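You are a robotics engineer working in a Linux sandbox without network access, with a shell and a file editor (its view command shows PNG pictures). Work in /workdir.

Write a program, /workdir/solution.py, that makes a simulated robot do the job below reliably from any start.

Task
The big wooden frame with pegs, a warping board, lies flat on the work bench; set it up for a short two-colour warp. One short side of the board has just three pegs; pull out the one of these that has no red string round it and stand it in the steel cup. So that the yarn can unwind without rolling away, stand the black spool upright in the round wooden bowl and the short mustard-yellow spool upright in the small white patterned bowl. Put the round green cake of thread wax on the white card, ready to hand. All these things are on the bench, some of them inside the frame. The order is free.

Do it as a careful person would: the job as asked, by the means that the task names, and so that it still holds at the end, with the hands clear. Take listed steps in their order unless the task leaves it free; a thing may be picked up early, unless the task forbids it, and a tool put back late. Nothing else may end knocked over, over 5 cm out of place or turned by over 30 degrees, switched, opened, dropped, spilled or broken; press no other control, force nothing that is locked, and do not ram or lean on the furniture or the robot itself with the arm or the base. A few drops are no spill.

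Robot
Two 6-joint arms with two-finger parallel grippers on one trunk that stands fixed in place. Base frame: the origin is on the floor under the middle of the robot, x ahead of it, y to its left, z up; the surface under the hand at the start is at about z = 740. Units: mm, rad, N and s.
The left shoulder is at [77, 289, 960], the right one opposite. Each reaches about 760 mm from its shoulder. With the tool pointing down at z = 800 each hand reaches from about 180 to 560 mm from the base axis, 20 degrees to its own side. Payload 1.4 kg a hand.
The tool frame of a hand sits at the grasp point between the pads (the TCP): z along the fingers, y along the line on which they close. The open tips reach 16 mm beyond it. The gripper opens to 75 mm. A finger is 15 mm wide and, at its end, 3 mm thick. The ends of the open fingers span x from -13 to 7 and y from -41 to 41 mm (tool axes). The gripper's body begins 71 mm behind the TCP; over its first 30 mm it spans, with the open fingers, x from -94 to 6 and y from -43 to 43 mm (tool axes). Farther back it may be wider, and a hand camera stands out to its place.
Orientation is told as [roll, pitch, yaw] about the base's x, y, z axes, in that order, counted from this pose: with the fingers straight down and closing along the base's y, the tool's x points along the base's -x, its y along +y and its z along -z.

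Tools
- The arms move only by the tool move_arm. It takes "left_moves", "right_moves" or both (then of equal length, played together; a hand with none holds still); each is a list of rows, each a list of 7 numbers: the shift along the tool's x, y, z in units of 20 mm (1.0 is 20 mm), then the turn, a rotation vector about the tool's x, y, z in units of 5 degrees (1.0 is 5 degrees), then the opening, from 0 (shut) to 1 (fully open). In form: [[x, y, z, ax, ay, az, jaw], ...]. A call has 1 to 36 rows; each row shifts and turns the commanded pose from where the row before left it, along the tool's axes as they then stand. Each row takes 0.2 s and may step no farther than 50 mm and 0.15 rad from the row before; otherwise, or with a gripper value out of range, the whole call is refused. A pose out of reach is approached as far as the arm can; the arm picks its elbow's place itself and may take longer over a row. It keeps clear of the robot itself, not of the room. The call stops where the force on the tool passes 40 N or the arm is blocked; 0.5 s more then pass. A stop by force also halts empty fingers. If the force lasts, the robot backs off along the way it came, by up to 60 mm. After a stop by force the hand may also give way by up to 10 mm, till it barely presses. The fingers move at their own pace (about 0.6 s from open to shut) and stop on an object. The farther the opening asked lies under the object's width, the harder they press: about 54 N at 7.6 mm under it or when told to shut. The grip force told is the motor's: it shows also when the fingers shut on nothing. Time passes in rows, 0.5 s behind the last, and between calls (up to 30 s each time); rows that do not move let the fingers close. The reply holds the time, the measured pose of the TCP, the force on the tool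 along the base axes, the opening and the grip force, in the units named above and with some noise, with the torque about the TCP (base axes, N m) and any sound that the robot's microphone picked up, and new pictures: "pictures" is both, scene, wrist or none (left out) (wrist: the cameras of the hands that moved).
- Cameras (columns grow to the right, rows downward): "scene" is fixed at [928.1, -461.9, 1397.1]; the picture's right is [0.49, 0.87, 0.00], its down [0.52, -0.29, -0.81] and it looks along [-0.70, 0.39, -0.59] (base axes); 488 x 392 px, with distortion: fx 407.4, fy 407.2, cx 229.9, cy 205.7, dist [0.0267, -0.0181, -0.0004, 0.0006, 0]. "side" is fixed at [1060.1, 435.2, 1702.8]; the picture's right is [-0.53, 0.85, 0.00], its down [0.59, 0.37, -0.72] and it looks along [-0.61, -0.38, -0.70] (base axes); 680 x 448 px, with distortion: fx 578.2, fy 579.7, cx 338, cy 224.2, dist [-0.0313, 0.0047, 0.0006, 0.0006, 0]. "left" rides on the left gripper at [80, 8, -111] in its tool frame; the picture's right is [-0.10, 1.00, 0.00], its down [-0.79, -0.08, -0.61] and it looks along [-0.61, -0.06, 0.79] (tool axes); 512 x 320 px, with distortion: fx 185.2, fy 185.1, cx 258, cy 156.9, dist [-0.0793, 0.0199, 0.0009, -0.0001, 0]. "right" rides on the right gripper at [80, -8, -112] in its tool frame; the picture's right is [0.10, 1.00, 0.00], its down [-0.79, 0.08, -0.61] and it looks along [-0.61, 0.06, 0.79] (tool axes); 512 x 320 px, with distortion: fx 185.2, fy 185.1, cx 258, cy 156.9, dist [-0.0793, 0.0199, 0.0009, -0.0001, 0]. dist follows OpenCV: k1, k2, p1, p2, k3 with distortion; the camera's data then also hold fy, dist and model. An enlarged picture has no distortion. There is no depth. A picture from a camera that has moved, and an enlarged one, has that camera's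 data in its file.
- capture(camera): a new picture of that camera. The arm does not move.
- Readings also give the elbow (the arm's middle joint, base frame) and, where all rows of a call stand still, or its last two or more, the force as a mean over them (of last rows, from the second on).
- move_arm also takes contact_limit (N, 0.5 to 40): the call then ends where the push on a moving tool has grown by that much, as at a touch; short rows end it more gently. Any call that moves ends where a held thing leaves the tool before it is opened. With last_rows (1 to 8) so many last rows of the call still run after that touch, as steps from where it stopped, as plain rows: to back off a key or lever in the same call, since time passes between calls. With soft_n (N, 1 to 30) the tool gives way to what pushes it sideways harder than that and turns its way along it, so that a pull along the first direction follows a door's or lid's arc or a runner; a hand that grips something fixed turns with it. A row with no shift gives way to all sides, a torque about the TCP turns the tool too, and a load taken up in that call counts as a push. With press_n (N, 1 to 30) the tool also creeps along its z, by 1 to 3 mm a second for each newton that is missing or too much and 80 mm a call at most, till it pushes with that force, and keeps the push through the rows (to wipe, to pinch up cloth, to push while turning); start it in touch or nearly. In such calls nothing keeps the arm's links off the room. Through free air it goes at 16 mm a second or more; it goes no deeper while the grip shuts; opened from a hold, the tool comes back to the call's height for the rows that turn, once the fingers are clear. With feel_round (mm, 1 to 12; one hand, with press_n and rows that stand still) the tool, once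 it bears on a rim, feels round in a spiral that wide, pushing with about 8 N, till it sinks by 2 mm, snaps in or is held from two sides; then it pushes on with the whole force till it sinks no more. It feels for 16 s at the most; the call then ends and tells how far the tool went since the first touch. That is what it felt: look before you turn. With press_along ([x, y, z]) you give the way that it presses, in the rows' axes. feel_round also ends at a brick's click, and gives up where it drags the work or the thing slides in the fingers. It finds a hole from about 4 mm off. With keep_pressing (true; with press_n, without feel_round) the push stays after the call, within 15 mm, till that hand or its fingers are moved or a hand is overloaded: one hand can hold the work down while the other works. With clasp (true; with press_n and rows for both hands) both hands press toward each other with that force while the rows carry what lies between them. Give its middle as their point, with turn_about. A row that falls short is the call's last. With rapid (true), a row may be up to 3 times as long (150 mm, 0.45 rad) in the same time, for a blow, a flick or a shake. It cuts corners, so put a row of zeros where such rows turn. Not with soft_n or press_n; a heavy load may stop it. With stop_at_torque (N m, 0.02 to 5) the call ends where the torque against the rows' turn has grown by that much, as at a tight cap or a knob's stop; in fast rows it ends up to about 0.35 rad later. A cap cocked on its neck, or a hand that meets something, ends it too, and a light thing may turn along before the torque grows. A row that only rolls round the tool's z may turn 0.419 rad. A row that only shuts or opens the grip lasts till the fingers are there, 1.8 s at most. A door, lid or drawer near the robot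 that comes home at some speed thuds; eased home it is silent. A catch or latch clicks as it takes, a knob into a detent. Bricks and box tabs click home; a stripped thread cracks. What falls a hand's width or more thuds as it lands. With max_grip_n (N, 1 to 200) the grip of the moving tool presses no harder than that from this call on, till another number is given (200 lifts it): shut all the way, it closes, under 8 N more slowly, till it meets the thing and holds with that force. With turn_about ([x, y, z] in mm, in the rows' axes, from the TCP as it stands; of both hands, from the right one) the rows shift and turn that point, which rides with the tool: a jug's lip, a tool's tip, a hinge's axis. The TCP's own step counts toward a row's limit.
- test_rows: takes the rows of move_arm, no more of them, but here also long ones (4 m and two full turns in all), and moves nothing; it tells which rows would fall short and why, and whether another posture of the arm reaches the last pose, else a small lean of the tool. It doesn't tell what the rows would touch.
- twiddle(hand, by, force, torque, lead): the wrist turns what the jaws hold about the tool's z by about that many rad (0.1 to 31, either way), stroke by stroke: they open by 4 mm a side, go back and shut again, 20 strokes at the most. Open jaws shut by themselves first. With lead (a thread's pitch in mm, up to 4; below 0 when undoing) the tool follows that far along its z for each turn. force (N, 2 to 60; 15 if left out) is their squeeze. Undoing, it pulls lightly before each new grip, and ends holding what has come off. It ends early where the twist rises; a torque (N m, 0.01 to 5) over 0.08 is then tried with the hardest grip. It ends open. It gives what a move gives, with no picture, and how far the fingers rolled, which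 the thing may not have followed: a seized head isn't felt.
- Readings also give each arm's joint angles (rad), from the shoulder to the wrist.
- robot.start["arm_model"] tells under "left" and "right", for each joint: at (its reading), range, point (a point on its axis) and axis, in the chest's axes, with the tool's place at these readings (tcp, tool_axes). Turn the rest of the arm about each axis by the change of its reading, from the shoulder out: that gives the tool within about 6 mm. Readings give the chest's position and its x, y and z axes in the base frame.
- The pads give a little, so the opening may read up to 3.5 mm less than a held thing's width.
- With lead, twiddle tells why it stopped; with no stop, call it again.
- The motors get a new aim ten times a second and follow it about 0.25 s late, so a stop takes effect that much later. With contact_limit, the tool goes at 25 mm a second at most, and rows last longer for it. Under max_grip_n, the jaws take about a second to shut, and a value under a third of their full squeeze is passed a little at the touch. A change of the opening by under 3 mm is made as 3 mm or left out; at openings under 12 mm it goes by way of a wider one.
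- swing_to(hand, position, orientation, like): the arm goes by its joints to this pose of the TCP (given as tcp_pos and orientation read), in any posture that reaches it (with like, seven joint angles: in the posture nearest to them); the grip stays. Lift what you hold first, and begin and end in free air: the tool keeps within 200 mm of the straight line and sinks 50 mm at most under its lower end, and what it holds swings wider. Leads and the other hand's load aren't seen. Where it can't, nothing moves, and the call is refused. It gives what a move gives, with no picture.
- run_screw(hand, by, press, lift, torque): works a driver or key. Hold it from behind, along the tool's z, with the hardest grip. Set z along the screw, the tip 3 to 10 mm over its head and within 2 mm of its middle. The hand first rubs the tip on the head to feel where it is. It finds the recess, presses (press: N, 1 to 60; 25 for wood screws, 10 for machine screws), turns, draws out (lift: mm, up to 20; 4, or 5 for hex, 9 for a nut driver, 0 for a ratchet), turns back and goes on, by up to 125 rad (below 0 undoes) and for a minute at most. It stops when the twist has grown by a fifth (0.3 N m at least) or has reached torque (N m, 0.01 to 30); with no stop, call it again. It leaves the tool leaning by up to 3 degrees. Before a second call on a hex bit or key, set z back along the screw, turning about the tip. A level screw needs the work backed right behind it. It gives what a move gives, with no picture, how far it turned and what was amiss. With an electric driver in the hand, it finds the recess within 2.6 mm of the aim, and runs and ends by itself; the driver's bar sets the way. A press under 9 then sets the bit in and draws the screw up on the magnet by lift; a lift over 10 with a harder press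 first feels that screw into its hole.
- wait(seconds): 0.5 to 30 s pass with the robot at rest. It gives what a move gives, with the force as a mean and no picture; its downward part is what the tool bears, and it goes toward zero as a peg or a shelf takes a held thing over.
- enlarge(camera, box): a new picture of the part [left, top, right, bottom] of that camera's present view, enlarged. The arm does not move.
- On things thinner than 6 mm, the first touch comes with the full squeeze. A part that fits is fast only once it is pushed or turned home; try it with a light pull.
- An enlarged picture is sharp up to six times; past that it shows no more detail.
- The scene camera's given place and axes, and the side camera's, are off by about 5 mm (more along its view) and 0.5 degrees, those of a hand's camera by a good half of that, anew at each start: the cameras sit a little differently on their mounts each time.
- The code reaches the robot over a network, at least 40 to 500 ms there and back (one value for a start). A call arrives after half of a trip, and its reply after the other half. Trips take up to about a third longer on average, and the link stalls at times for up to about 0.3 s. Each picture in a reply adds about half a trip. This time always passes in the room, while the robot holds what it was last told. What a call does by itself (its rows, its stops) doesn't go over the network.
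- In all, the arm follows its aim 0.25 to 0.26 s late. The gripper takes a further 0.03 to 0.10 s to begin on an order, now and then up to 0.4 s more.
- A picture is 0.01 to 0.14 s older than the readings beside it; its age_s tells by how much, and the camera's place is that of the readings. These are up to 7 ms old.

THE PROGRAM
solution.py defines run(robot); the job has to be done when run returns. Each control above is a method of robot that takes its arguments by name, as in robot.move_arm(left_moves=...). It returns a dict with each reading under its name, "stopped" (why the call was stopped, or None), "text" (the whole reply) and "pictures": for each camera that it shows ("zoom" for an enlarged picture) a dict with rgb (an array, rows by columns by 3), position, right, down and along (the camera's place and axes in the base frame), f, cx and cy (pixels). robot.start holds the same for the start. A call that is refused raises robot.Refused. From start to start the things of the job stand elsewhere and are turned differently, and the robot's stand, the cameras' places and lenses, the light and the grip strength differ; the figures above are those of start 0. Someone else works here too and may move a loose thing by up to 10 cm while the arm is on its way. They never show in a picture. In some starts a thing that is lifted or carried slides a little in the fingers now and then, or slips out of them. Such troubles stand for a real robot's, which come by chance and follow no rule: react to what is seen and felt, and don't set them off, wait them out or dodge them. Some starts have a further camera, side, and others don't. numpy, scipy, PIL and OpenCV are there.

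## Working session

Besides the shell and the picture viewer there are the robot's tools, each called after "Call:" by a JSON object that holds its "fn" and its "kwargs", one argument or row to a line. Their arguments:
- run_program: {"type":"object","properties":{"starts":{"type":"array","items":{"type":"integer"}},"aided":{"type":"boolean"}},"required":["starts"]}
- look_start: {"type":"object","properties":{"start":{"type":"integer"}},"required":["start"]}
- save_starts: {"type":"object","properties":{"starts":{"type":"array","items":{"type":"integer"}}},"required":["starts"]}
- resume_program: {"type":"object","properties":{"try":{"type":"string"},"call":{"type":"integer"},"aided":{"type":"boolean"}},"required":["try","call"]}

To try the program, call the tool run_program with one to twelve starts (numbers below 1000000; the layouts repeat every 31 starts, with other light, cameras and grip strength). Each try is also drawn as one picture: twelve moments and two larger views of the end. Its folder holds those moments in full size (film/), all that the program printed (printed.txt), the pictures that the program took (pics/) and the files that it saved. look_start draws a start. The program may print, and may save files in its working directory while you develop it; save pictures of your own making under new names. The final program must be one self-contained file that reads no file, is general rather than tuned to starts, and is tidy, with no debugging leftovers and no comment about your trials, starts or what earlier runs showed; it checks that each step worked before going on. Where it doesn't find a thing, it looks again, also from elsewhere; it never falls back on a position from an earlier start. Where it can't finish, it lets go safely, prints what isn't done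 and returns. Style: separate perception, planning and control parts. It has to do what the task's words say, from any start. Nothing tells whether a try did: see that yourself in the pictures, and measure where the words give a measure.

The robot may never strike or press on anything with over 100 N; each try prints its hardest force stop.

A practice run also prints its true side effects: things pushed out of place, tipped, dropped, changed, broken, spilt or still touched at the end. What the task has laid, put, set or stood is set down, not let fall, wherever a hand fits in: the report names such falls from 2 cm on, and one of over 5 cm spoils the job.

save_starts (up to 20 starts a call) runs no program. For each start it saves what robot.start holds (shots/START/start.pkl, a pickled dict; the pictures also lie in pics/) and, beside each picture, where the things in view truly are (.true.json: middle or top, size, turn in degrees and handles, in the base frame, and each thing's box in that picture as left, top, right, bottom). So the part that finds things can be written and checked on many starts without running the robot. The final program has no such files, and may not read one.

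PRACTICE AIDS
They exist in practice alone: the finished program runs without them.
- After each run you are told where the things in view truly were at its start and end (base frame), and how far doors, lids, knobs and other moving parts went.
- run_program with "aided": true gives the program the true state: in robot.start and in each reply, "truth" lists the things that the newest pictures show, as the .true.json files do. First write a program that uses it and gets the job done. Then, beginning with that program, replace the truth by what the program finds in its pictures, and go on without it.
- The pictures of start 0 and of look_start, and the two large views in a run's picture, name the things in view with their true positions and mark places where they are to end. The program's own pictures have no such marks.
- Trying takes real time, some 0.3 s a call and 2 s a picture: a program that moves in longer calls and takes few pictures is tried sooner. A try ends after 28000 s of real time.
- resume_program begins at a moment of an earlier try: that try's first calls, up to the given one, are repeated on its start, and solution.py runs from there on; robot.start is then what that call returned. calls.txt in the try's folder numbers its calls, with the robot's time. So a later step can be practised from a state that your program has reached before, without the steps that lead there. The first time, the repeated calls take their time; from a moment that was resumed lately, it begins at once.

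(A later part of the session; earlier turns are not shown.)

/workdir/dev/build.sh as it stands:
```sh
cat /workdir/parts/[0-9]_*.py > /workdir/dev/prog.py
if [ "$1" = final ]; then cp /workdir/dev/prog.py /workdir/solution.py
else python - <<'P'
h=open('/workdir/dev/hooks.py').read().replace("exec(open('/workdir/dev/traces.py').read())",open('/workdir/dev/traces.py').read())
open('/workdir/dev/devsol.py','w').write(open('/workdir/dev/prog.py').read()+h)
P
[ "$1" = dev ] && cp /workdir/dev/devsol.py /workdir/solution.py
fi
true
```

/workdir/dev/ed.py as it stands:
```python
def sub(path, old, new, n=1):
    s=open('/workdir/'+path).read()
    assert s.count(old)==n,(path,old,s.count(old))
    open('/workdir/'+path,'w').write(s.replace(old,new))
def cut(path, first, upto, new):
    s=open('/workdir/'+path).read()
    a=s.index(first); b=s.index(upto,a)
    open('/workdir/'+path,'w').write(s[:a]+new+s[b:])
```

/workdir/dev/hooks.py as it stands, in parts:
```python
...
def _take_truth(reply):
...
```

```bash
cd /workdir; cat parts/3_world.py
```

```text
# ======================================================================================
# Perception: where the hands and the things truly are
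# ======================================================================================

class PoseError:
    """A Kalman filter that learns how a hand's true pose differs from its reading.

    Its state holds the joints' offsets, their sag, a fixed twist at the tool, another at the
    arm's base, and a remainder that fades as the arm moves on.
    """

    SPREAD = np.repeat([0.04, 0.008, 0.01, 3, 0.01, 14, 0.006, 1.5], [6, 3, 3, 3, 3, 3, 3, 3])
    FADING = np.repeat([0, 1 / 1.5], [21, 6])
    NOISE = slack(0.002, 0.5) ** 2

    def __init__(self, linkage):
        self.linkage = linkage
        self.state, self.covariance = np.zeros(len(self.SPREAD)), np.diag(self.SPREAD ** 2)
        self.angles = np.zeros(6)

    def _effects(self, readings):
        """For each entry of the state: the twist that it gives the tool, and the share of it that has not faded."""
        angles, points, joints = self.linkage.posture(readings)
        sag = joints[..., 1:4, :] * length((points[..., 4:5, :] - points[..., 1:4, :]) * FLAT)[..., None] / 300
        tool, base, remainder = np.zeros((3,) + joints.shape) + np.eye(6)
        tool[..., :3, :3] = tool[..., 3:, 3:] = np.swapaxes(readings[..., :3, :3], -1, -2)
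        base[..., :3, 3:] = np.cross(np.eye(3), readings[..., None, :3, 3] - self.linkage.base)
        kept = np.exp(-length(angles - self.angles)[..., None] * self.FADING)
        return np.swapaxes(np.concatenate([joints, sag, tool, base, remainder], -2), -1, -2), kept

    def _predict(self, reading):
        effects, kept = self._effects(reading)
        covariance = self.covariance * np.outer(kept, kept) + np.diag((1 - kept ** 2) * self.SPREAD ** 2)
        return effects, kept * self.state, covariance

    def twist(self, readings):
        effects, kept = self._effects(readings)
        return dot(effects, (kept * self.state)[..., None, :])

    def doubt(self, reading):
        """The covariance of the twist."""
        effects, _, covariance = self._predict(reading)
        return effects @ covariance @ effects.T + self.NOISE

    def true_pose(self, reading):
        return twisted(reading, self.twist(reading))

    def reading_for(self, pose):
        reading = pose
        for _ in range(3):
            reading = twisted(pose, -self.twist(reading))
        return reading

    def learn(self, reading, pose, doubt_left):
        """Takes in the true pose as fitted to a picture, with doubt() as that fit's prior."""
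        effects, state, covariance = self._predict(reading)
        doubt = self.doubt(reading)
        gain = covariance @ effects.T @ np.linalg.inv(doubt)
        self.state = state + gain @ (twist_between(reading, pose) - effects @ state)
        self.covariance = covariance - gain @ (doubt - doubt_left) @ gain.T
        self.angles = self.linkage.posture(reading).angles


class Hand:
    """What is known of a hand: its readings, its true pose and what it holds."""

    name = "arms"

    def __init__(self, start, side):
        self.side = side
        self.linkage = Linkage(start, side)
        self.error = PoseError(self.linkage)
        self.load = self.hold = None
        self.read(start)
        self.mount = inverse(self.reading) @ camera_pose(start["pictures"][side])

    def read(self, reply):
        self.reading = frame(tool_axes(*reply[self.side + "_orientation"]), reply[self.side + "_tcp_pos"])
        self.opening = reply[self.side + "_width"]
        self.place()

    def place(self, pose=None):
        """Sets the true pose of the hand and of its load; by default it is worked out from the reading."""
        self.pose = self.error.true_pose(self.reading) if pose is None else pose
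        if self.load:
            self.load.pose = self.pose @ self.hold

    def grips(self, thing):
        """Whether the shut fingers stand as far apart as the thing is wide."""
        return abs(self.opening - 2 * thing.shape.radius) < 6

    def take(self, thing):
        """Makes the thing the hand's load; the fingers have centred it between them."""
        hold = inverse(self.pose) @ thing.pose
        at_pads = to_world(hold, -hold[:3, 2] @ hold[:3, 3] * UP)
        self.load, self.hold = thing, shifted(hold, [0, -at_pads[1], 0])

    def pieces(self):
        fingers = [finger_vertices(self.opening, sign) for sign in (-1, 1)]
        return [to_world(self.pose, piece) for piece in fingers + [PALM_BOX]]

    def spheres(self):
        return np.vstack([placed(self.pose, HAND_SPHERES), self.linkage.spheres(self.reading)])


LOOSE_THINGS = ("white bowl", "cup", "black spool", "mustard spool", "wax", "wooden bowl", "card")
BENCH_PLACES = grid(np.arange(170, 740, 8), np.arange(-560, 620, 8), [BENCH_Z])
HEADINGS = spin(np.outer(np.arange(12) * np.pi / 6, UP))
FARTHEST_SHIFT = 140
STRING_REDNESS = 0.5
SURE_SUPPORT, DOUBTFUL_SUPPORT, FAIR_SIGHT = 0.55, 0.4, 0.3
CARD_SUPPORT = 0.82  # Many light patches look a little like a card.


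def peaks(scores, places, apart, count):
    """Indices of the best scores whose places lie that far apart."""
    scores, found = scores.copy(), []
    for _ in range(count):
        found.append(np.argmax(scores))
        scores[length(places - places[found[-1]]) < apart] = -np.inf
    return found


def fixed_camera_slack(view):
    return slack(0.007, [4, 4, 12], view.pose[:3, :3])


class World:
    """The frame, the things and the hands, kept up to date from pictures."""

    def __init__(self, start):
        self.hands = {side: Hand(start, side) for side in SIDES}
        self.cameras = {name: camera_pose(picture) for name, picture in start["pictures"].items()
                        if name not in SIDES}
        self.tints, self.first_views = {}, []
        self.board = None
        self.pegs, self.doubtful_pegs = [], []
        self.things = {}
        self.sought = list(LOOSE_THINGS)
        self.in_sight = set()
        self.in_progress = False

    def landmarks(self):
        return [self.board] + self.pegs if self.board else []

    def solids(self):
        return self.landmarks() + list(self.things.values())

    def resting(self):
        """The things that no hand holds."""
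        return [thing for thing in self.things.values() if all(thing is not h.load for h in self.hands.values())]

    def at_goal(self, name):
        """Whether the thing stands in or on its goal, as far as is known."""
        thing, goal = self.things.get(name), self.things.get(GOALS[name])
        if not goal or thing not in self.resting():
            return False
        lean, aside = (0.55, 30) if name == "peg" else (0.15, 20)
        return angle_from_up(thing.axis) < lean and length(thing.foot - goal.floor) < aside

    def bare_places(self, thing):
        """Places on the bench with nothing in the way of this thing, whether it stands or lies there."""
        reach = max(thing.shape.radius, thing.shape.height / 2) + 15
        places = BENCH_PLACES[(BENCH_PLACES[:, :2] % 32 < 8).all(1)]
        points = places[:, None] + np.vstack([ring(reach, 0, 20), ring(reach / 2, 0, 10)])
        sights = plain = 0
        for view in self.first_views:
            pixels, seen = view.visible(points)
            sights, plain = sights + seen, plain + seen * view.sample(view.likeness("bench"), pixels)
        bare = ((sights > 0).mean(1) > 0.6) & ((plain < 0.4 * sights).mean(1) < 0.07)
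        for solid in self.landmarks() + self.resting():
            bare &= (solid is thing) | (solid.distance(places + 30 * UP) > reach)
        return places[bare]

    def view(self, camera, picture, enlarged=False):
        hand = self.hands.get(camera)
        view = View(picture, hand.pose @ hand.mount if hand else self.cameras[camera],
                    self.tints.get(camera, USUAL_BENCH_TINT))
        view.camera, view.hand = camera, hand
        self.map_solids([view])
        if not enlarged:
            view.balance()
            self.tints.setdefault(camera, view.bench_tint)
        return view

    def map_solids(self, views):
        pieces = [(solid.name, ConvexHull(piece)) for solid in [*self.solids(), *self.hands.values()]
                  for piece in solid.pieces()]
        for view in views:
            view.map_solids(pieces, np.vstack([h.spheres() for h in self.hands.values() if h is not view.hand]))

    def survey(self, views):
        """Builds the world from a view of every camera; tells whether the frame was found."""
        fixed = [view for view in views if not view.hand]
        self.board = self._find_frame(fixed)
        if not self.board:
            return False
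        self.update(fixed)
        self.find_pegs(self.update(views))
        free = {thing: 4 * thing.freedom for thing in self.things.values()}
        free.update({view: fixed_camera_slack(view) for view in fixed})
        refine(fixed, self.solids(), free, (6, 5, 4, 3, 2))
        self.cameras, self.first_views = {view.camera: view.pose for view in fixed}, fixed
        self.things = {}
        self.update(views)
        return True

    def find_pegs(self, views):
        """Takes the three holes that look most like having a peg; if in doubt, the others may have one too."""
        pegs = [Body("fixed peg", self.board.peg_pose(hole)) for hole in range(len(PEG_HOLES))]
        supports = np.array([evidence(views, peg)[1] for peg in pegs])
        order = np.argsort(-supports)
        self.pegs = [pegs[hole] for hole in sorted(order[:3])]
        self.doubtful_pegs = [pegs[hole] for hole in order[3:] if supports[order[2]] < supports[order[3]] + 0.15]
        self.map_solids(views)

    def single_out_idle_peg(self, close_ups):
        """Given close-ups of each peg: if just two of them show a string, makes the third a loose thing."""
        bare = [peg for peg, views in zip(self.pegs, close_ups)
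                if all((string_redness(view, peg) or 0) < STRING_REDNESS for view in views)]
        if len(bare) == 1:
            self.pegs.remove(bare[0])
            self.things["peg"] = Body("peg", bare[0].pose, IN_HOLE)
            self.sought.append("peg")
        return len(bare) == 1

    @staticmethod
    def tell_ends_apart(spool, close_up):
        """Given a close-up of a lying spool from above: makes the end with the tube its top."""
        fitted = Body(spool.name, spool.pose)
        refine([close_up], [fitted], {fitted: slack([0.02, 0.02, 0.1], [5, 5, 2])}, (16, 10, 6, 4, 3))
        if tube_prominence(close_up, fitted.end_for_end()) > tube_prominence(close_up, fitted):
            spool.pose = spool.end_for_end().pose

    def lose_load(self, hand):
        del self.things[hand.load.name]
        hand.load = None

    def _find_frame(self, views):
        """Fits the frame, and the cameras to it, from each of the places where its colour stands out most."""
        board = Board(shifted(FRAME_AT_REST, [360, -150, 0]))
        twists = grid([0], [0], np.arange(-0.28, 0.29, 0.035), np.arange(-156, 157, 12), np.arange(-204, 205, 12), [0])
        moves = twisted(np.eye(4), twists, board.pivot)
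        scores = sum(frame_contrast(view, board, moves) for view in views)
        fits = []
        for pose in moves[peaks(scores, twists * [0, 0, 400, 1, 1, 0], 20, 24)] @ board.pose:
            board.pose = pose
            for view in views:
                view.pose = self.cameras[view.camera]
            free = {view: fixed_camera_slack(view) for view in views}
            refine(views, [board], {board: slack([0, 0, 0.03], [12, 12, 0]), **free}, (8, 7, 6, 5, 4, 3, 2))
            support = np.mean([edge_support(view, board)[1] for view in views])
            fits.append((support, [item.pose for item in (board, *views)]))
        support, poses = max(fits, key=lambda fit: fit[0])
        for item, pose in zip((board, *views), poses):
            item.pose = pose
        return board if support > DOUBTFUL_SUPPORT else None

    def follow_frame(self, views):
        """Fits the frame anew to pictures of the fixed cameras, in case it has shifted."""
        before = self.board.pose
        refine(views, [self.board], {self.board: slack([0.001, 0.001, 0.01], [5, 5, 1])}, (6, 4, 3, 2))
        for peg in self.pegs:
            peg.pose = self.board.pose @ inverse(before) @ peg.pose

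    def update(self, views):
        """Takes in pictures of one moment: places the hands, then follows or finds the things.

        Returns the views whose cameras could be placed.
        """
        views = [view for view in views if not view.hand or self._register(view)]
        self.in_sight = set()
        self.map_solids(views)
        if views:
            for name in self.sought:
                self._follow(name, views)
            self._fit_together(views)
        return views

    def fit_load(self, hand, views):
        """Finds how the load lies in the fingers now, where it may have slid or swung."""
        load, (_, closing, _, pads) = hand.load, hand.pose[:3].T
        about_pads = slack([0.01, 0.045, 0.01], [3, 1, 3], hand.pose[:3, :3])
        about_pads[3:] += np.cross(about_pads[:3].T, load.pivot - pads).T
        fits = []
        for swing, slide in grid([0, -0.13, 0.13], [0, 10]):
            trial = Body(load.name, twisted(load.pose, np.append(swing * closing, -slide * UP), pads))
            refine(views, [trial], {trial: about_pads}, (8, 5, 3, 2))
            fits.append((evidence(views, trial)[1] - 0.5 * abs(swing) - 0.005 * slide, trial.pose))
        support, pose = max(fits, key=lambda fit: fit[0])
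        if support > DOUBTFUL_SUPPORT:
            load.pose, hand.hold = pose, inverse(hand.pose) @ pose
        return support

    def _register(self, view):
        """Fits a hand camera's pose to the frame and the things; tells whether they bear it out."""
        hand, marks = view.hand, self.landmarks() + self.resting()
        doubt = hand.error.doubt(hand.reading)
        view.pivot = hand.pose[:3, 3]

        def fit(pose, prior, reaches):
            view.pose = pose
            refine([view], marks, {view: prior}, reaches)
            shares, supports = np.array([edge_support(view, mark) for mark in marks]).T
            shares[0] *= 8
            jump = twist_between(hand.pose, view.pose @ inverse(hand.mount))
            surprise = np.clip(np.sqrt(jump @ np.linalg.solve(doubt, jump)) - 2, 0, 8)
            return shares @ supports / (shares.sum() + 0.3) - 0.035 * surprise, view.pose

        first = view.pose
        support, pose = fit(first, np.linalg.cholesky(doubt), (7, 5, 3))
        if support < SURE_SUPPORT or np.trace(doubt[:3, :3]) > 0.04 ** 2:
            turns = np.radians(grid(*[np.arange(-9, 9.1, 1.5)] * 3))
            moves = twisted(np.eye(4), np.hstack([turns, 0 * turns]), view.pivot)
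            view.pose = first
            scores = frame_contrast(view, self.board, moves) - dot(turns, turns)
            fits = [fit(inverse(moves[i]) @ first, slack(0.03, 6), (8, 6, 4, 3)) for i in peaks(scores, turns, 0.06, 6)]
            support, pose = max(fits + [(support, pose)], key=lambda result: result[0])
        if support < DOUBTFUL_SUPPORT:
            view.pose = first
            return False
        view.pose = pose
        hand.place(pose @ inverse(hand.mount))
        view.pivot = hand.pose[:3, 3]
        return True

    def _follow(self, name, views):
        """Keeps a thing where it was unless the pictures speak against that; with a fixed camera, searches for it."""
        known = self.things.get(name)
        if known:
            if known not in self.resting():
                return
            settled = Body(name, known.pose)
            refine(views, [settled], {settled: 5 * known.freedom}, (6, 4))
            sights, support = evidence(views, settled)
            if support > SURE_SUPPORT and sights > FAIR_SIGHT:
                known.pose = settled.pose
                self.in_sight.add(name)
            if support > SURE_SUPPORT or sights < FAIR_SIGHT:
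                return
        if all(view.hand for view in views):
            return
        found, best = self._search(name, views)
        if found and (not known or best > support + 0.15):
            self.things[name] = found
            self.in_sight.add(name)
        elif known and support < DOUBTFUL_SUPPORT / 2 and sights > 2 * FAIR_SIGHT:
            del self.things[name]
        else:
            return
        self.map_solids(views)

    def _ways_to_rest(self, name):
        """Yields models of the thing at the origin, each with the places where it may rest like that."""
        shape, known, goal = SHAPES[name], self.things.get(name), self.things.get(GOALS.get(name))
        places = BENCH_PLACES[self.board.distance(BENCH_PLACES + 40 * UP) > 0.5 * shape.radius]
        if known:
            places = places[length((places - known.middle) * FLAT) < FARTHEST_SHIFT]
        if name == "card":
            sparse = places[(places[:, :2] % 16 < 8).all(1)]
            yield from ((Body(name, frame(turn), LYING), sparse) for turn in HEADINGS[:6])
        elif name != "peg":
            yield Body(name, np.eye(4)), places
        if self.in_progress and shape.tall:
            yield from ((Body(name, frame(turn) @ lying_pose(shape), LYING), places) for turn in HEADINGS[:6])
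        if self.in_progress and name != "peg" and goal:
            floor = goal.floor + grid(*[np.arange(-24, 25, 8)] * 2, [0])
            for lean, turns in ((0, HEADINGS[:1]), (0.2, HEADINGS), (0.4, HEADINGS)):
                yield from ((Body(name, frame(turn @ spin([lean, 0, 0])), LEANING), floor) for turn in turns)

    def _colour_matches(self, name, views):
        """The resting poses at which the thing's colour stands out most."""
        trials = []
        for model, places in self._ways_to_rest(name):
            shares, contrasts = np.array([colour_support(view, model, places) for view in views]).swapaxes(0, 1)
            weights = shares ** 2 * [weight_of(view, places) for view in views]
            scores = dot(weights.T, contrasts.T) / (weights.sum(0) + FAIR_SIGHT)
            trials += [(scores[i], Body(name, shifted(model.pose, places[i]), model.freedom))
                       for i in peaks(scores, places, 40, 3)]
        matches = []
        for _, body in sorted(trials, key=lambda trial: -trial[0]):
            if sum(length(match.middle - body.middle) < 40 for match in matches) < 4:
                matches.append(body)
        return matches[:12]

    def _peg_stands(self):
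        """The idle peg in each of the free holes, upright in the cup, and leaning on the cup's rim."""
        stands = [Body("peg", pose, IN_HOLE) for pose in map(self.board.peg_pose, range(len(PEG_HOLES)))
                  if all(length(pose[:3, 3] - peg.foot) > 20 for peg in self.pegs)]
        if "cup" in self.things:
            floor = self.things["cup"].floor
            poses = [frame(origin=floor + aside) for aside in [0 * UP, *ring(12, 0, 6)]]
            poses += [frame(spin(heading * UP), floor) @ frame(spin([0.37, 0, 0]), [0, 21, 3])
                      for heading in np.arange(24) * np.pi / 12]
            stands += [Body("peg", pose, LEANING) for pose in poses]
        return stands

    def _search(self, name, views):
        """The resting pose that the pictures bear out best, and how well they do."""
        found, best = None, CARD_SUPPORT if name == "card" else SURE_SUPPORT
        for body in (self._peg_stands() if name == "peg" else []) + self._colour_matches(name, views):
            for reaches in ((8, 6, 4), (4, 3)):
                refine(views, [body], {body: 8 * body.freedom}, reaches)
            sights, support = evidence(views, body)
            if sights > FAIR_SIGHT and support > best and not self._explained_otherwise(views, body, support):
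                found, best = body, support
        return found, best

    def _explained_otherwise(self, views, body, support):
        """Whether what looks like the body is another thing, or a look-alike that lay there from the start."""
        for other in self.resting():
            names = {body.name, other.name}
            if len(names) == 2 and "card" not in names and names not in map(set, GOALS.items()):
                if length((body.middle - other.middle) * FLAT) < 0.7 * (body.shape.radius + other.shape.radius):
                    if evidence(views, other)[1] > support:
                        return True
        return not body.upright and evidence(self.first_views, body)[1] > support - 0.15

    def _fit_together(self, views):
        """Fits the hand cameras and the things jointly, and learns the hands' errors from that."""
        things = [thing for thing in self.resting() if evidence(views, thing)[1] > DOUBTFUL_SUPPORT]
        free = {thing: 1.5 * thing.freedom for thing in things}
        free.update({view: np.linalg.cholesky(view.hand.error.doubt(view.hand.reading))
                     for view in views if view.hand})
        left = refine(views, self.landmarks() + things, free, (4, 3, 2)) if free else {}
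        for view in views:
            if view.hand:
                view.hand.error.learn(view.hand.reading, view.pose @ inverse(view.hand.mount), left[view])
                view.hand.place()
```

```bash
cd /workdir; cat parts/4_plan.py; cat dev/hooks.py
```

```text
# ======================================================================================
# Planning
# ======================================================================================

# height: where on its axis a thing is taken; release: the opening that lets it go;
# leans: how it may lean when it is set down.
Grip = namedtuple("Grip", "height force release leans")
GRIPS = {
    "wax": Grip(10, 22, 60, (0, 0.1, 0.2)),
    "peg": Grip(142, 60, 60, (0, 0.1)),
    "black spool": Grip(76, 40, 72, (0,)),
    "mustard spool": Grip(50, 40, 61, (0,)),
}
PAD_MIDDLE, FINGERTIPS = (-3, 0, 2.5), (1, 0, 11.5)
PARKING = {"left": (250, 400, 985), "right": (250, -410, 985)}
CRUISE_Z = BENCH_Z + 130
PEG_LIFT = HOLE_DEPTH + 32

# The hand comes by way of far and near to the final pose, and then goes to away.
Stance = namedtuple("Stance", "cost far near final away")
Grasp = namedtuple("Grasp", "cost hand hold")


def holds_for(thing):
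    """Yields, each with a price, poses in the tool's axes in which the thing may be held."""
    usual = GRIPS[thing.name].height
    pad = FINGERTIPS if thing.middle[2] < BENCH_Z + 15 else PAD_MIDDLE
    ways = grid(np.arange(5, 61, 5), [usual])
    if not thing.upright:
        ways = np.vstack([grid([30, 40, 50, 60], [usual]), grid([70, 90, 110], [usual, usual * 0.7, usual * 0.4])])
        ways = np.vstack([ways, ways * [-1, 1]])
    for degrees, height in ways:
        tool = frame(tool_axes(0, -np.radians(degrees), 0), height * UP)
        yield abs(abs(degrees) - 23) / 57 + 1 - height / usual, frame(origin=pad) @ inverse(tool)


def opening_for(thing):
    """How wide the fingers stand as they come at the thing."""
    return FULL_OPENING if thing.upright else 2 * thing.shape.radius + 16


def shortfall(values, wanted):
    return (np.maximum(wanted - values, 0) / wanted) ** 2


class Planner:
    """Chooses arms, grasps and ways that are in reach and clear of everything known."""

    def __init__(self, world):
        self.world = world

    def gaps(self, hand, poses, spheres, ignore=None):
        """For each of the tool's poses, the smallest gap between the spheres it carries and any solid."""
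        spheres = placed(poses, spheres)
        centres = spheres[..., :3]
        distances = [solid.distance(centres) for solid in self.world.solids() + self.world.doubtful_pegs
                     if solid not in (hand.load, ignore) and solid.name != "card"]
        distances.append(box_distance(np.maximum(TRUNK[0] - centres, centres - TRUNK[1])))
        return (np.min(distances, axis=0) - spheres[..., 3]).min(-1)

    @staticmethod
    def heights(poses, spheres):
        """For each of the tool's poses, how far the spheres it carries are above the bench."""
        return (to_world(poses, spheres[:, :3])[..., 2] - spheres[:, 3]).min(-1) - BENCH_Z

    @staticmethod
    def margins(hand, poses):
        return hand.linkage.margin(hand.error.reading_for(poses))

    def _best_stance(self, hand, stances, thing, opening):
        """The cheapest of the stances, rated by reach and by room; None if none of them will do."""
        corners = np.array([stance[1:] for stance in stances])
        margins = self.margins(hand, corners).min(1)
        fingers = finger_spheres(opening)
        usable = np.flatnonzero((margins > 0.06) & (self.heights(corners[:, 2], fingers) > -2))
        if not len(usable):
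            return None
        poses = np.array([sampled(way, 4) for way in corners[usable]])
        body_gaps = np.minimum(self.gaps(hand, poses, HAND_SPHERES), self.heights(poses, HAND_SPHERES)).min(1)
        finger_gaps = self.gaps(hand, poses, fingers, thing).min(1)
        twist = np.abs(hand.linkage.posture(corners[usable, 2]).angles[:, 4:]).sum(1)
        costs = (np.array([stances[i].cost for i in usable]) + 0.15 * twist + 2 * shortfall(margins[usable], 0.4)
                 + 4 * shortfall(body_gaps, 22) + 3 * shortfall(finger_gaps, 12))
        costs[np.minimum(body_gaps, finger_gaps) < 0] = np.inf
        best = np.argmin(costs)
        return stances[usable[best]]._replace(cost=costs[best]) if np.isfinite(costs[best]) else None

    @staticmethod
    def _turns(pose, hold, like):
        """The tool's poses that have the thing at this pose, turned about its axis; with a price for each."""
        finals = twisted(pose @ inverse(hold), np.outer(np.radians(np.arange(0, 360, 7.5)), [*pose[:3, 2], 0, 0, 0]),
                         pose[:3, 3])
        return [(3 * abs(final[2, 1]) + (0 if like is None else 3 * length(twist_between(like, final)[:3])), final)
                for final in finals if final[2, 2] < -0.3]

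    def pick_stance(self, hand, thing, hold, like=None):
        """How to come at a thing so that it is held in this way; near to the pose like, if given."""
        lift = PEG_LIFT * thing.axis if thing.freedom is IN_HOLE else 40 * UP
        stances = []
        for price, final in self._turns(thing.pose, hold, like):
            near = shifted(final, -42 * final[:3, 2])
            for extra, back in ((0, -final[:3, 2]), (0.3, UP)):
                far = shifted(near, 45 * back)
                far[2, 3] = max(far[2, 3], CRUISE_Z + 15)
                stances.append(Stance(price + extra, far, near, final, shifted(final, lift)))
        return self._best_stance(hand, stances, thing, opening_for(thing)) if stances else None

    def place_stance(self, hand, thing, hold, seat, like=None):
        """How to set down on the seat a thing that is held in this way; near to the pose like, if given."""
        grip, stances = GRIPS[thing.name], []
        for (price, level), lean in itertools.product(self._turns(seat.pose, hold, like), grip.leans):
            final = twisted(level, lean * np.append(-level[:3, 1], thing.shape.radius * UP), seat.pose[:3, 3])
            near = shifted(final, max(seat.rim + 24, 35) * UP)
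            far = shifted(near, -50 * unit(np.cross(final[:3, 1], UP)))
            far[2, 3] = max(far[2, 3], CRUISE_Z)
            stances.append(Stance(price + 4 * lean, far, near, final, shifted(final, 25 * UP - 55 * final[:3, 2])))
        return self._best_stance(hand, stances, thing, grip.release) if stances else None

    def grasps(self, thing):
        """The ways in which the thing can be taken where it is."""
        return [Grasp(price + stance.cost, hand, hold)
                for hand, (price, hold) in itertools.product(self.world.hands.values(), holds_for(thing))
                if (stance := self.pick_stance(hand, thing, hold))]

    def best_grasp(self, thing, grasps, seat):
        """The one of the grasps with which the thing is best set down on the seat; None if none will do."""
        stances = [self.place_stance(grasp.hand, thing, grasp.hold, seat) for grasp in grasps]
        usable = [grasp._replace(cost=grasp.cost + stance.cost) for grasp, stance in zip(grasps, stances) if stance]
        return min(usable, key=lambda grasp: grasp.cost, default=None)

    def bench_seats(self, thing, toward):
        """Yields seats on the bare bench near the thing: standing, and lying across the arms' reach."""
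        places = self.world.bare_places(thing)
        scores = -length(places - thing.middle) - 0.7 * length(places - toward)
        for place in places[peaks(scores, places, 50, min(len(places), 10))]:
            if thing.name != "peg":
                yield Seat(frame(origin=place), 0, STANDING)
            for turn in HEADINGS[[3, 9, 4, 8, 2, 10]] if thing.shape.tall else ():
                yield Seat(frame(turn, place) @ lying_pose(thing.shape), 0, LYING)

    def stopover(self, thing, grasps, goal):
        """A grasp and a seat on the bench from which the thing can go on to the goal (any, if that is None)."""
        options, here = [], thing.pose
        for seat in self.bench_seats(thing, goal.middle if goal else thing.middle):
            first = onward = self.best_grasp(thing, grasps, seat)
            if first and goal:
                thing.pose = seat.pose
                onward = self.best_grasp(thing, self.grasps(thing), goal.seat)
                thing.pose = here
            if onward:
                options.append((first.cost + onward.cost, first, seat))
            if len(options) == 4:
                break
        return min(options, key=lambda option: option[0])[1:] if options else None

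    def route(self, hand, goal):
        """Poses by way of which the hand gets to the goal with its load; None if there is no clear way."""
        way = self._best_way(hand, goal, between)
        return self._best_way(hand, goal, hand.linkage.between) if way is None else way

    def _best_way(self, hand, goal, path):
        """The best of the clear ways that rise and swerve from this path."""
        start = hand.pose
        spheres = [HAND_SPHERES, finger_spheres(hand.opening)]
        if hand.load:
            spheres.append(placed(hand.hold, hand.load.spheres()))
        spheres = np.vstack(spheres)
        sideways = unit(np.cross(UP, goal[:3, 3] - start[:3, 3]))
        ways = [path(start, goal, [0, 0.33, 0.67, 1])]
        for shares, rise, swerve in itertools.product(((0, 1), (0, 0.7), (0.3, 1), (0.3, 0.7)),
                                                      (0, 35, 70, 120, 170), (0, -70, 70)):
            way = path(start, goal, [0, *shares, 1])
            way[1:3, 2, 3] = max(start[2, 3], goal[2, 3]) + rise
            way[1:3, :3, 3] += np.outer(np.mod(shares, 1) > 0, swerve * sideways)
            ways.append(way)
        poses = np.array([sampled(way, 12) for way in ways])
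        margins, heights = self.margins(hand, poses), self.heights(poses, spheres)
        gaps = np.minimum(self.gaps(hand, poses, spheres), heights)
        strain = 20 * shortfall(gaps, 35) + 10 * shortfall(margins, 0.2) + shortfall(heights, 60 if hand.load else 130)
        costs = dot(length(np.diff(poses[..., :3, 3], axis=1)), 1 + strain[:, 1:])
        clear = (gaps.min(1) > min(4, gaps[0, 0] - 1)) & (margins.min(1) > min(0, margins[0, 0] - 0.01))
        return ways[np.argmin(np.where(clear, costs, np.inf))][1:] if clear.any() else None

    def way_up(self, hand):
        """The pose straight above the hand at which it and its load are clear, as far as it is in reach."""
        lowest = hand.load.foot[2] if hand.load else hand.pose[2, 3]
        poses = between(hand.pose, shifted(hand.pose, max(CRUISE_Z + 40 - lowest, 0) * UP), np.linspace(0, 1, 12))
        return poses[max(np.cumprod(self.margins(hand, poses) > 0.02).sum() - 1, 0)]

    def viewpoint(self, hand, target, heading, slant=0.8):
        """A pose from which the hand's camera sees the target, looking about this way; None if there is none."""
        ahead, poses, costs = unit(np.array([-0.3, 0, 1])), [], []
        for yaw, tilt, distance in grid(np.arange(-2.4, 2.5, 0.15), np.radians(np.arange(-30, 41, 10)), [270, 320, 380]):
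            axes = tool_axes(0, -tilt, yaw)
            askew = length(axes @ ahead - tool_axes(0, -slant, heading)[:, 2])
            if askew < 0.2 + 0.6 * slant:
                poses.append(frame(axes, target - axes @ (hand.mount[:3, 3] + distance * ahead)))
                costs.append(1.5 * askew + 0.1 * abs(yaw - heading) + distance / 400)
        poses = np.array(poses)
        gaps = self.gaps(hand, poses, np.vstack([HAND_SPHERES, finger_spheres(FULL_OPENING)]))
        fit = (self.margins(hand, poses) > 0.2) & (gaps > 40) & (poses[:, 2, 3] > CRUISE_Z + 30)
        return poses[np.argmin(np.where(fit, costs, np.inf))] if fit.any() else None


# ---------------------------------------------------------------- development hooks (not in the final program)
import pickle as _pickle, time as _time, traceback as _tb
np.set_printoptions(precision=1, suppress=True, linewidth=220)
_NM = {'idle peg': 'peg', 'steel cup': 'cup', 'patterned bowl': 'white bowl', 'wax cake': 'wax', 'warp card': 'card'}
_TRUTH, _STATE = {}, {'call': 0, 't': 0}


def _take_truth(reply):
    for t in reply.get('truth', []) or []:
        if 'centre' in t and 'size' in t:
            n = t['name']
            if n == 'idle peg' and t['centre'][1] > 600:
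                continue
            if n == 'yarn spool':
                n = 'black spool' if max(t['size']) > 95 else 'mustard spool'
            _TRUTH[_NM.get(n, n)] = dict(t, call=_STATE['call'])


class Recorder:
    def __init__(self, robot):
        self._robot, self.start, self.Refused, self.log = robot, robot.start, robot.Refused, [('start', {}, robot.start)]
        _take_truth(robot.start)

    def __getattr__(self, name):
        def call(**kw):
            reply = getattr(self._robot, name)(**kw)
            _STATE['call'] += 1
            _STATE['t'] = reply.get('time_s', _STATE['t'])
            self.log.append((name, kw, reply))
            _take_truth(reply)
            if reply.get('stopped'):
                note('STOPPED', reply['stopped'])
            return reply
        return call


def note(*a):
    if not _STATE.get('quiet'):
        print('[%d %.0fs]' % (_STATE['call'], _STATE['t']), *a, file=_STATE.get('out'), flush=True)


def _desc(p):
    return '%s h%d t%d' % (p[:3, 3].round(1), np.degrees(np.arctan2(-p[0, 1], p[1, 1])), np.degrees(angle_from_up(-p[:3, 2])))


def _errors(world, only=None):
    """Errors beyond 3 mm, less the common offset of the world."""
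    out, fresh = [], {n: _TRUTH[n] for n in world.things if n in _TRUTH and _STATE['call'] - _TRUTH[n]['call'] < 4}
    if fresh and not hasattr(world, '_off') and world.pegs and 'peg' in _TRUTH:
        world._off = Body('peg', world.board.peg_pose(1)).middle - _TRUTH['peg']['centre']
    for n, t in fresh.items():
        b = world.things[n]
        e, tilt = b.middle - t['centre'] - getattr(world, '_off', 0), np.degrees(angle_from_up(b.axis))
        if only == n or (not only and (length(e) > 4.5 or abs(tilt - t.get('tilt', 0)) > 4)):
            out.append('%s %s tilt %d/%d' % (n[:5], e, tilt, t.get('tilt', 0)))
    return ' '.join(out)


def _wrap(cls, name, after=None, before=None):
    old = getattr(cls, name)

    def new(self, *a, **k):
        if before:
            before(self, *a, **k)
        t0 = _time.process_time()
        r = old(self, *a, **k)
        if after:
            after(self, r, _time.process_time() - t0, *a, **k)
        return r
    setattr(cls, name, new)


exec(open('/workdir/dev/traces.py').read())
_plain_run = run


def load_log(name):
    import glob
    from PIL import Image
    folder = '/workdir/runs/' + name
    log = _pickle.load(open(folder + '/log.pkl', 'rb'))
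    files = {}
    for f in sorted(glob.glob(folder + '/pics/*.png')):
        files.setdefault(f.rsplit('_', 1)[1][:-4], []).append(f)
    for _, _, reply in log:
        for camera, picture in reply.get('pictures', {}).items():
            picture['rgb'] = np.array(Image.open(files[camera].pop(0)).convert('RGB'))
    return log


class Replay:
    """Plays a recorded try up to a call, then hands over to the live robot (if any)."""
    def __init__(self, name, upto=None, live=None):
        self.log, self.live, self.at = load_log(name), live, 0
        self.upto = upto or len(self.log) - 1
        self.start, self.replay = self.log[0][2], live is None
        self.Refused = live.Refused if live else type('Refused', (Exception,), {})

    def __getattr__(self, name):
        def call(**kw):
            if self.at >= self.upto:
                if not self.live:
                    raise SystemExit('replay over')
                return getattr(self.live, name)(**kw)
            self.at += 1
            n, k, reply = self.log[self.at]
            if n != name or k.get('camera') != kw.get('camera'):
                raise SystemExit('replay differs at %d: %s %s, recorded %s %s' % (self.at, name, kw.get('camera'), n, k.get('camera')))
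            _STATE['quiet'] = bool(self.live) and self.at < self.upto
            return reply
        return call


RESUME = None
_print = print
def print(*a, **k):
    if 'file' not in k and _STATE.get('out'):
        note(*a)
    _print(*a, **k)


def run(robot):
    if RESUME and getattr(robot, 'replay', False) is not True:
        _STATE['quiet'] = True
        robot = Replay(*RESUME, live=robot)
    rec = Recorder(robot)
    if getattr(robot, 'replay', False) is not True:
        _STATE['out'] = open('trace.txt', 'w')
    try:
        _plain_run(rec)
    except SystemExit as e:
        print(e)
    except Exception:
        print(_tb.format_exc())
    finally:
        print(_STATE.get('summary'))
        if getattr(robot, 'replay', False) is not True:
            strip = lambda r: dict(r, pictures={c: {k: v for k, v in p.items() if k != 'rgb'} for c, p in r.get('pictures', {}).items()})
            _pickle.dump([(n, k, strip(r)) for n, k, r in rec.log], open('log.pkl', 'wb'))
```

```bash
cd /workdir; cat parts/5_control.py
```

```text
# ======================================================================================
# Control
# ======================================================================================

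class Setback(Exception):
    """A step did not go as planned; it calls for a new look and a new plan."""


def required(value, complaint):
    if value is None:
        raise Setback(complaint)
    return value


class Arm:
    """Drives one arm so that its hand gets to true poses, despite soft joints and wrong readings."""

    PULL_LEAD, PULL_TWIST = 17, 0.3

    def __init__(self, robot, world, side):
        self.robot, self.world, self.hand = robot, world, world.hands[side]
        self.command, self.jaw = self.hand.reading, 1.0

    def _send(self, commands, **options):
        """Plays one row for each of the commanded poses."""
        for first in range(0, len(commands), 36):
            poses = [self.command, *commands[first:first + 36]]
            steps = [twist_between(np.eye(4), inverse(a) @ b) for a, b in zip(poses, poses[1:])]
            rows = [[*(step[3:] / 20).tolist(), *(np.degrees(step[:3]) / 5).tolist(), self.jaw] for step in steps]
            try:
                reply = self.robot.move_arm(**{self.hand.side + "_moves": rows}, pictures="none", **options)
            except self.robot.Refused as refusal:
                raise Setback(f"a move was refused: {refusal}") from refusal
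            for hand in self.world.hands.values():
                hand.read(reply)
            cut_short = reply["stopped"] or "out of reach" in reply["text"] or "would meet" in reply["text"]
            self.command = self.hand.reading if cut_short else poses[-1]
            if self.hand.load and not self.hand.grips(self.hand.load):
                self.world.lose_load(self.hand)
                raise Setback("it slipped out of the fingers")
            if cut_short:
                raise Setback(reply["stopped"] or "a pose was out of reach")

    def _glide(self, commands, speed):
        """Moves the commanded pose through these poses, easing in and out, at up to speed mm a row."""
        corners = [self.command, *commands]
        twists = np.array([twist_between(a, b) for a, b in zip(corners, corners[1:])])
        marks = np.cumsum([0, *(1e-6 + np.maximum(length(twists[:, 3:]) / speed, length(twists[:, :3]) / 0.11))])
        count = int(np.ceil(1.5 * marks[-1]))
        times = np.arange(1, count + 1) / count
        places = np.interp(marks[-1] * times ** 2 * (3 - 2 * times), marks, np.arange(len(corners)))
        legs = np.minimum(places.astype(int), len(commands) - 1)
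        self._send([between(corners[leg], corners[leg + 1], [place - leg])[0] for leg, place in zip(legs, places)])

    def lag(self):
        return length(self.command[:3, 3] - self.hand.reading[:3, 3])

    def travel(self, way):
        """A move through free air."""
        self._glide([self.hand.error.reading_for(pose) for pose in way], 28 if self.hand.load else 40)
        if self.lag() > 18:
            self.command = self.hand.reading

    def step(self, pose, speed=12):
        """A short move that carries the joints' present lag along."""
        missing = twist_between(self.hand.reading, self.hand.error.reading_for(pose))
        self._glide([twisted(self.command, missing)], speed)

    def settle(self, pose, within=1.5, speed=12):
        """Moves to the pose and nudges the command till friction has given way."""
        for _ in range(4):
            self.step(pose, speed)
            off = twist_between(self.hand.pose, pose)
            if (length(off[3:]) < within and length(off[:3]) < 0.01 * within) or self.lag() > 18:
                break

    def lower(self, pose):
        """Goes down the pose's plumb line in short steps, to the pose or to a touch; tells whether it touched."""
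        lead = self.command[2, 3] - self.hand.reading[2, 3]
        gaps = [(self.hand.pose - pose)[2, 3]]
        while gaps[-1] > 1.5 and (len(gaps) < 4 or gaps[-3] - gaps[-1] > 3):
            self.step(shifted(pose, max(gaps[-1] - 5, 0) * UP), 5)
            gaps.append((self.hand.pose - pose)[2, 3])
        push = lead - (self.command[2, 3] - self.hand.reading[2, 3])
        if push > 7 and gaps[-1] > 1.5:
            self._glide([shifted(self.command, (push - 5) * UP)], 5)
        return gaps[-1] > 1.5

    def work_loose(self):
        """Draws a tight peg out with a light pull while twisting it to and fro, so that the frame stays put."""
        hand, start, axis, pivot = self.hand, self.hand.pose, self.hand.load.axis, self.hand.load.middle
        lag = self.PULL_LEAD
        for stroke in range(80):
            risen = (hand.pose[:3, 3] - start[:3, 3]) @ axis
            if risen > PEG_LIFT - self.PULL_LEAD / 2:
                return
            turn = (-1) ** stroke * self.PULL_TWIST * (lag > 0.55 * self.PULL_LEAD)
            aim = twisted(start, np.append(turn * axis, min(risen + self.PULL_LEAD, PEG_LIFT + 5) * axis), pivot)
            reading = hand.error.reading_for(aim)
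            self._glide([twisted(reading, 0.8 * lag * hand.linkage.stray(reading, axis))], 8)
            lag = (aim[:3, 3] - hand.pose[:3, 3]) @ axis
        raise Setback("it does not come out of its hole")

    def open(self, opening):
        self.hand.load, self.jaw = None, opening / FULL_OPENING
        self._send([self.command] * 2)

    def close(self, force):
        self.jaw = 0.0
        self._send([self.command] * 3, max_grip_n=force)


class Eyes:
    """Takes the pictures from which the world is kept up to date."""

    def __init__(self, robot, world):
        self.robot, self.world, self.latest = robot, world, {}

    def pictures(self, cameras):
        return {camera: self.robot.capture(camera=camera)["pictures"][camera] for camera in cameras}

    def views(self, pictures):
        views = [self.world.view(camera, picture) for camera, picture in pictures.items()]
        self.latest.update({view.camera: view for view in views})
        return views

    def look(self, *cameras):
        """Updates the world from these cameras; returns the views that could be placed."""
        return self.world.update(self.views(self.pictures(cameras)))

    def look_for(self, name, hand):
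        """Looks with the hand's camera, and with the fixed ones if that is not enough; tells if the thing is seen."""
        views = self.look(hand.side)
        if name not in self.world.in_sight:
            self.world.update(views + self.views(self.pictures(self.world.cameras)))
        return name in self.world.in_sight

    def close_ups(self, cameras, point, radius):
        """Enlarged pictures of the point's surroundings, from those of the cameras that have it in view."""
        views = []
        for view in map(self.latest.get, cameras):
            pixel, inside = view.project(point)
            if inside:
                half = max(radius * view.scale(point), view.size[1] / 12)
                box = np.clip([pixel - half, pixel + half], 0, view.size).astype(int).ravel().tolist()
                picture = self.robot.enlarge(camera=view.camera, box=box)["pictures"]["zoom"]
                views.append(self.world.view(view.camera, picture, enlarged=True))
        return views

    def check_load(self, hand):
        """Finds how the load lies in the fingers, from the hand's latest picture and the fixed cameras' close-ups."""
        close_ups = self.close_ups(self.world.cameras, hand.load.middle, 0.6 * hand.load.shape.height + 35)
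        self.world.fit_load(hand, [self.latest[hand.side], *close_ups])


LOOKOUTS = (("left", (430, 80), -0.5), ("right", (400, -350), 0), ("left", (480, 300), 0), ("right", (450, -120), 0.5))
ATTEMPTS, ROUNDS = 5, 3
HOVER = 16


class Job:
    """Carries out the steps, looking before and after every move that matters."""

    def __init__(self, robot):
        self.robot = robot
        self.world = World(robot.start)
        self.planner = Planner(self.world)
        self.eyes = Eyes(robot, self.world)
        self.arms = {side: Arm(robot, self.world, side) for side in SIDES}

    def run(self):
        if self.survey():
            self.persist(self.tell_pegs_apart, attempts=1)
            for _ in range(ROUNDS):
                for name in GOALS:
                    self.see_to(name)
                self.stand_back()
                if not self.undone():
                    break
        for name in self.undone():
            print(f"Not done: the {name} is not at the {GOALS[name]}.")

    def undone(self):
        return [name for name in GOALS if not self.world.at_goal(name)]

    # Moving about

    def go(self, arm, pose):
        """Takes the hand to the pose along a clear way, with the other arm out of the way."""
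        for other in self.arms.values():
            if other is not arm:
                self.park(other)
        arm.travel(required(self.planner.route(arm.hand, pose), "there is no clear way"))

    def park(self, arm):
        pose = frame(tool_axes(0, 0, 0), PARKING[arm.hand.side])
        if length(arm.hand.pose[:3, 3] - pose[:3, 3]) > 50:
            arm.travel(required(self.planner.route(arm.hand, pose), "there is no clear way back"))

    def rise(self, arm):
        """Lifts the hand clear of what it was working at; a hand that holds nothing opens first."""
        if not arm.hand.load and arm.jaw == 0:
            arm.open(FULL_OPENING)
        arm.step(self.planner.way_up(arm.hand))

    def stand_back(self):
        """Parks the arms and looks over the whole bench."""
        for arm in self.arms.values():
            self.persist(self.park, arm)
        self.eyes.look(*self.world.cameras)

    def persist(self, step, *arguments, attempts=2):
        """Runs the step till it works, getting clear and looking anew after each setback."""
        for _ in range(attempts):
            try:
                return step(*arguments)
            except Setback as setback:
                print(f"Setback: {setback}.")
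            for arm in self.arms.values():
                with contextlib.suppress(Setback):
                    self.rise(arm)
            self.eyes.look(*SIDES, *self.world.cameras)

    # Finding things

    def survey(self):
        """Builds the world from the first pictures, or else from new ones with the hands elsewhere."""
        pictures = self.robot.start["pictures"]
        for rise in (0, 40, 80):
            if self.world.survey(self.eyes.views(pictures)):
                return True
            for side, arm in self.arms.items():
                with contextlib.suppress(Setback):
                    arm.travel([frame(tool_axes(0, 0, 0), PARKING[side] + rise * UP)])
            pictures = self.eyes.pictures(pictures)
        print("The frame was not found.")
        return False

    def lookouts(self, places):
        """Takes an empty hand's camera to each of the places in turn, and yields what is seen from there."""
        for side, *sight in places:
            arm = self.arms[side]
            pose = None if arm.hand.load else self.planner.viewpoint(arm.hand, *sight)
            if pose is not None:
                self.go(arm, pose)
                yield self.eyes.look(side, *self.world.cameras)

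    def find(self, name):
        """The thing, looked for from other places if it is not known."""
        if name == "peg" and name not in self.world.sought:
            self.tell_pegs_apart()
        sweep = self.lookouts((side, (*place, BENCH_Z), heading) for side, place, heading in LOOKOUTS)
        while name not in self.world.things:
            required(next(sweep, None), f"the {name} is nowhere to be seen")
        return self.world.things[name]

    def tell_pegs_apart(self):
        """Finds the peg without a string, from close-ups of the fixed cameras or else of a hand's."""
        row = to_world(self.world.board.pose, PEG_HOLES)
        sweep = self.lookouts((side, row[hole], heading) for hole in (3, 1, 5)
                              for side, heading in (("right", 0.9), ("left", -0.9)))
        cameras = self.world.cameras
        while self.world.doubtful_pegs or not self.world.single_out_idle_peg(
                [self.eyes.close_ups(cameras, peg.foot + (HOLE_DEPTH + 33) * peg.axis, 45) for peg in self.world.pegs]):
            views = required(next(sweep, None), "the pegs and their strings cannot be made out")
            self.world.find_pegs(views)
            cameras = [view.camera for view in views]

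    def tell_ends_apart(self, spool):
        """Finds out which end of a lying spool is its top, by a close-up from straight above."""
        sides = SIDES if spool.middle[1] > 0 else SIDES[::-1]
        views = next(self.lookouts((side, spool.middle, 0, 0) for side in sides), [])
        close_ups = self.eyes.close_ups([view.camera for view in views if view.hand], spool.middle, 80)
        if not close_ups or self.world.things.get(spool.name) is not spool:
            raise Setback(f"the ends of the {spool.name} cannot be made out")
        self.world.tell_ends_apart(spool, close_ups[0])

    def recheck(self, name, hand, strict=False):
        """The thing, if it is still where it was; if strict, one that is not plainly seen is forgotten."""
        before = self.world.things[name].foot.copy()
        if not self.eyes.look_for(name, hand) and strict:
            self.world.things.pop(name, None)
        thing = self.world.things.get(name)
        if not thing or length(thing.foot - before) > 12:
            raise Setback(f"the {name} is not where it was")
        return thing

    # Handling things

    def see_to(self, name):
        self.persist(self.transfer, name, attempts=ATTEMPTS)
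        for arm in self.arms.values():
            if arm.hand.load:
                self.persist(self.put_aside, arm)

    def transfer(self, name):
        """Takes the thing to its goal from wherever it is now, by way of a stopover if one grasp will not do."""
        arm = next((arm for arm in self.arms.values() if arm.hand.load), None)
        if not arm:
            thing, goal = self.find(name), self.find(GOALS[name])
            if self.world.at_goal(name):
                return
            if name.endswith("spool") and not thing.upright:
                self.tell_ends_apart(thing)
            grasps = self.planner.grasps(thing)
            grasp = self.planner.best_grasp(thing, grasps, goal.seat)
            if not grasp:
                grasp, _ = required(self.planner.stopover(thing, grasps, goal), f"the {name} cannot be taken")
            arm = self.arms[grasp.hand.side]
            self.pick(arm, name, grasp.hold)
        self.place(arm, GOALS[name])
        self.confirm(arm, name)

    def pick(self, arm, name, hold):
        hand, thing = arm.hand, self.world.things[name]
        stance = required(self.planner.pick_stance(hand, thing, hold), f"the {name} cannot be taken")
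        self.world.in_progress = True
        arm.open(opening_for(thing))
        self.go(arm, stance.far)
        stance = self.aim_at_thing(hand, name, hold, stance, strict=True)
        arm.settle(stance.near, 4)
        stance = self.aim_at_thing(hand, name, hold, stance)
        arm.step(shifted(stance.final, HOVER * UP))
        stance = self.aim_at_thing(hand, name, hold, stance)
        arm.lower(stance.final)
        thing = self.recheck(name, hand)
        arm.close(GRIPS[name].force)
        if not hand.grips(thing):
            raise Setback(f"the fingers missed the {name}")
        hand.take(thing)
        if thing.freedom is IN_HOLE:
            arm.work_loose()
            self.world.follow_frame(self.eyes.views(self.eyes.pictures(self.world.cameras)))
        else:
            arm.step(shifted(hand.pose, (stance.away - stance.final)[:3, 3]), 7)

    def aim_at_thing(self, hand, name, hold, stance, strict=False):
        """The stance for taking the thing, mended by a new look at it."""
        thing = self.recheck(name, hand, strict and self.world.things[name].freedom is not IN_HOLE)
        return required(self.planner.pick_stance(hand, thing, hold, stance.final), f"the {name} has no room")

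    def place(self, arm, goal_name):
        hand, goal = arm.hand, self.find(goal_name)
        stance = self.planner.place_stance(hand, hand.load, hand.hold, goal.seat)
        if not stance:
            self.put_aside(arm, goal)
            raise Setback(f"the {goal_name} calls for a new grasp")
        self.go(arm, stance.far)
        stance = self.aim_at_goal(hand, goal_name, stance, strict=True)
        arm.settle(stance.near, 3)
        stance = self.aim_at_goal(hand, goal_name, stance)
        arm.step(shifted(stance.final, HOVER * UP))
        stance = self.aim_at_goal(hand, goal_name, stance, load_in_view=False)
        self.set_down(arm, stance, self.world.things[goal_name].seat)

    def aim_at_goal(self, hand, goal_name, stance, strict=False, load_in_view=True):
        """The stance for setting the load down, mended by a new look at the goal and at the load."""
        goal = self.recheck(goal_name, hand, strict)
        if load_in_view:
            self.eyes.check_load(hand)
        return required(self.planner.place_stance(hand, hand.load, hand.hold, goal.seat, stance.final),
                        f"the {goal_name} has no room")

    def set_down(self, arm, stance, seat):
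        """Lowers the load till it stands, lets go and draws the hand away."""
        thing = arm.hand.load
        if not arm.lower(shifted(stance.final, -30 * UP)):
            raise Setback(f"there is nothing to set the {thing.name} on")
        thing.pose, thing.freedom = seat.pose, seat.freedom
        arm.open(GRIPS[thing.name].release)
        arm.step(stance.away)

    def confirm(self, arm, name):
        """Checks that the thing has stayed at its goal, from better places if need be."""
        goal = self.world.things[GOALS[name]]
        sweep = self.lookouts((arm.hand.side, goal.middle, heading) for heading in (-0.5, 0.5))
        self.eyes.look_for(name, arm.hand)
        while name not in self.world.in_sight:
            if next(sweep, None) is None:
                self.world.things.pop(name, None)
                break
        if not self.world.at_goal(name):
            raise Setback(f"the {name} has not stayed at the {GOALS[name]}")

    def put_aside(self, arm, goal=None):
        """Sets the load down on the bare bench, if possible where it can be taken on to the goal."""
        hand = arm.hand
        held = [Grasp(0, hand, hand.hold)]
        plan = goal and self.planner.stopover(hand.load, held, goal) or self.planner.stopover(hand.load, held, None)
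        _, seat = required(plan, f"there is no place for the {hand.load.name}")
        stance = self.planner.place_stance(hand, hand.load, hand.hold, seat)
        self.go(arm, stance.far)
        self.eyes.look(hand.side)
        arm.settle(stance.near, 3)
        self.eyes.look(hand.side)
        arm.step(shifted(stance.final, HOVER * UP))
        self.set_down(arm, stance, seat)


def run(robot):
    Job(robot).run()
```

```bash
cd /workdir/dev; export OMP_NUM_THREADS=1; python - <<'P'
from ed import *
sub('dev/hooks.py', """        _take_truth(robot.start)

    def __getattr__""", """        _take_truth(robot.start)
        if NOSIDE:
            self.start = dict(robot.start, pictures={c: p for c, p in robot.start['pictures'].items() if c != 'side'})

    def __getattr__""", 1)
sub('dev/hooks.py', "RESUME = None\n", "RESUME = None\nNOSIDE = False\n", 1)
P
cd ..; sh dev/build.sh dev; sed -i "s/^NOSIDE = False/NOSIDE = True/" solution.py; grep -n "^NOSIDE\|^LAY\|^RESUME" solution.py; awk 'length>120{print FILENAME": "FNR": "length}' parts/*.py
```

```text
1850:LAY = ()
1935:RESUME = None
1936:NOSIDE = True
parts/4_plan.py: 195: 121
```

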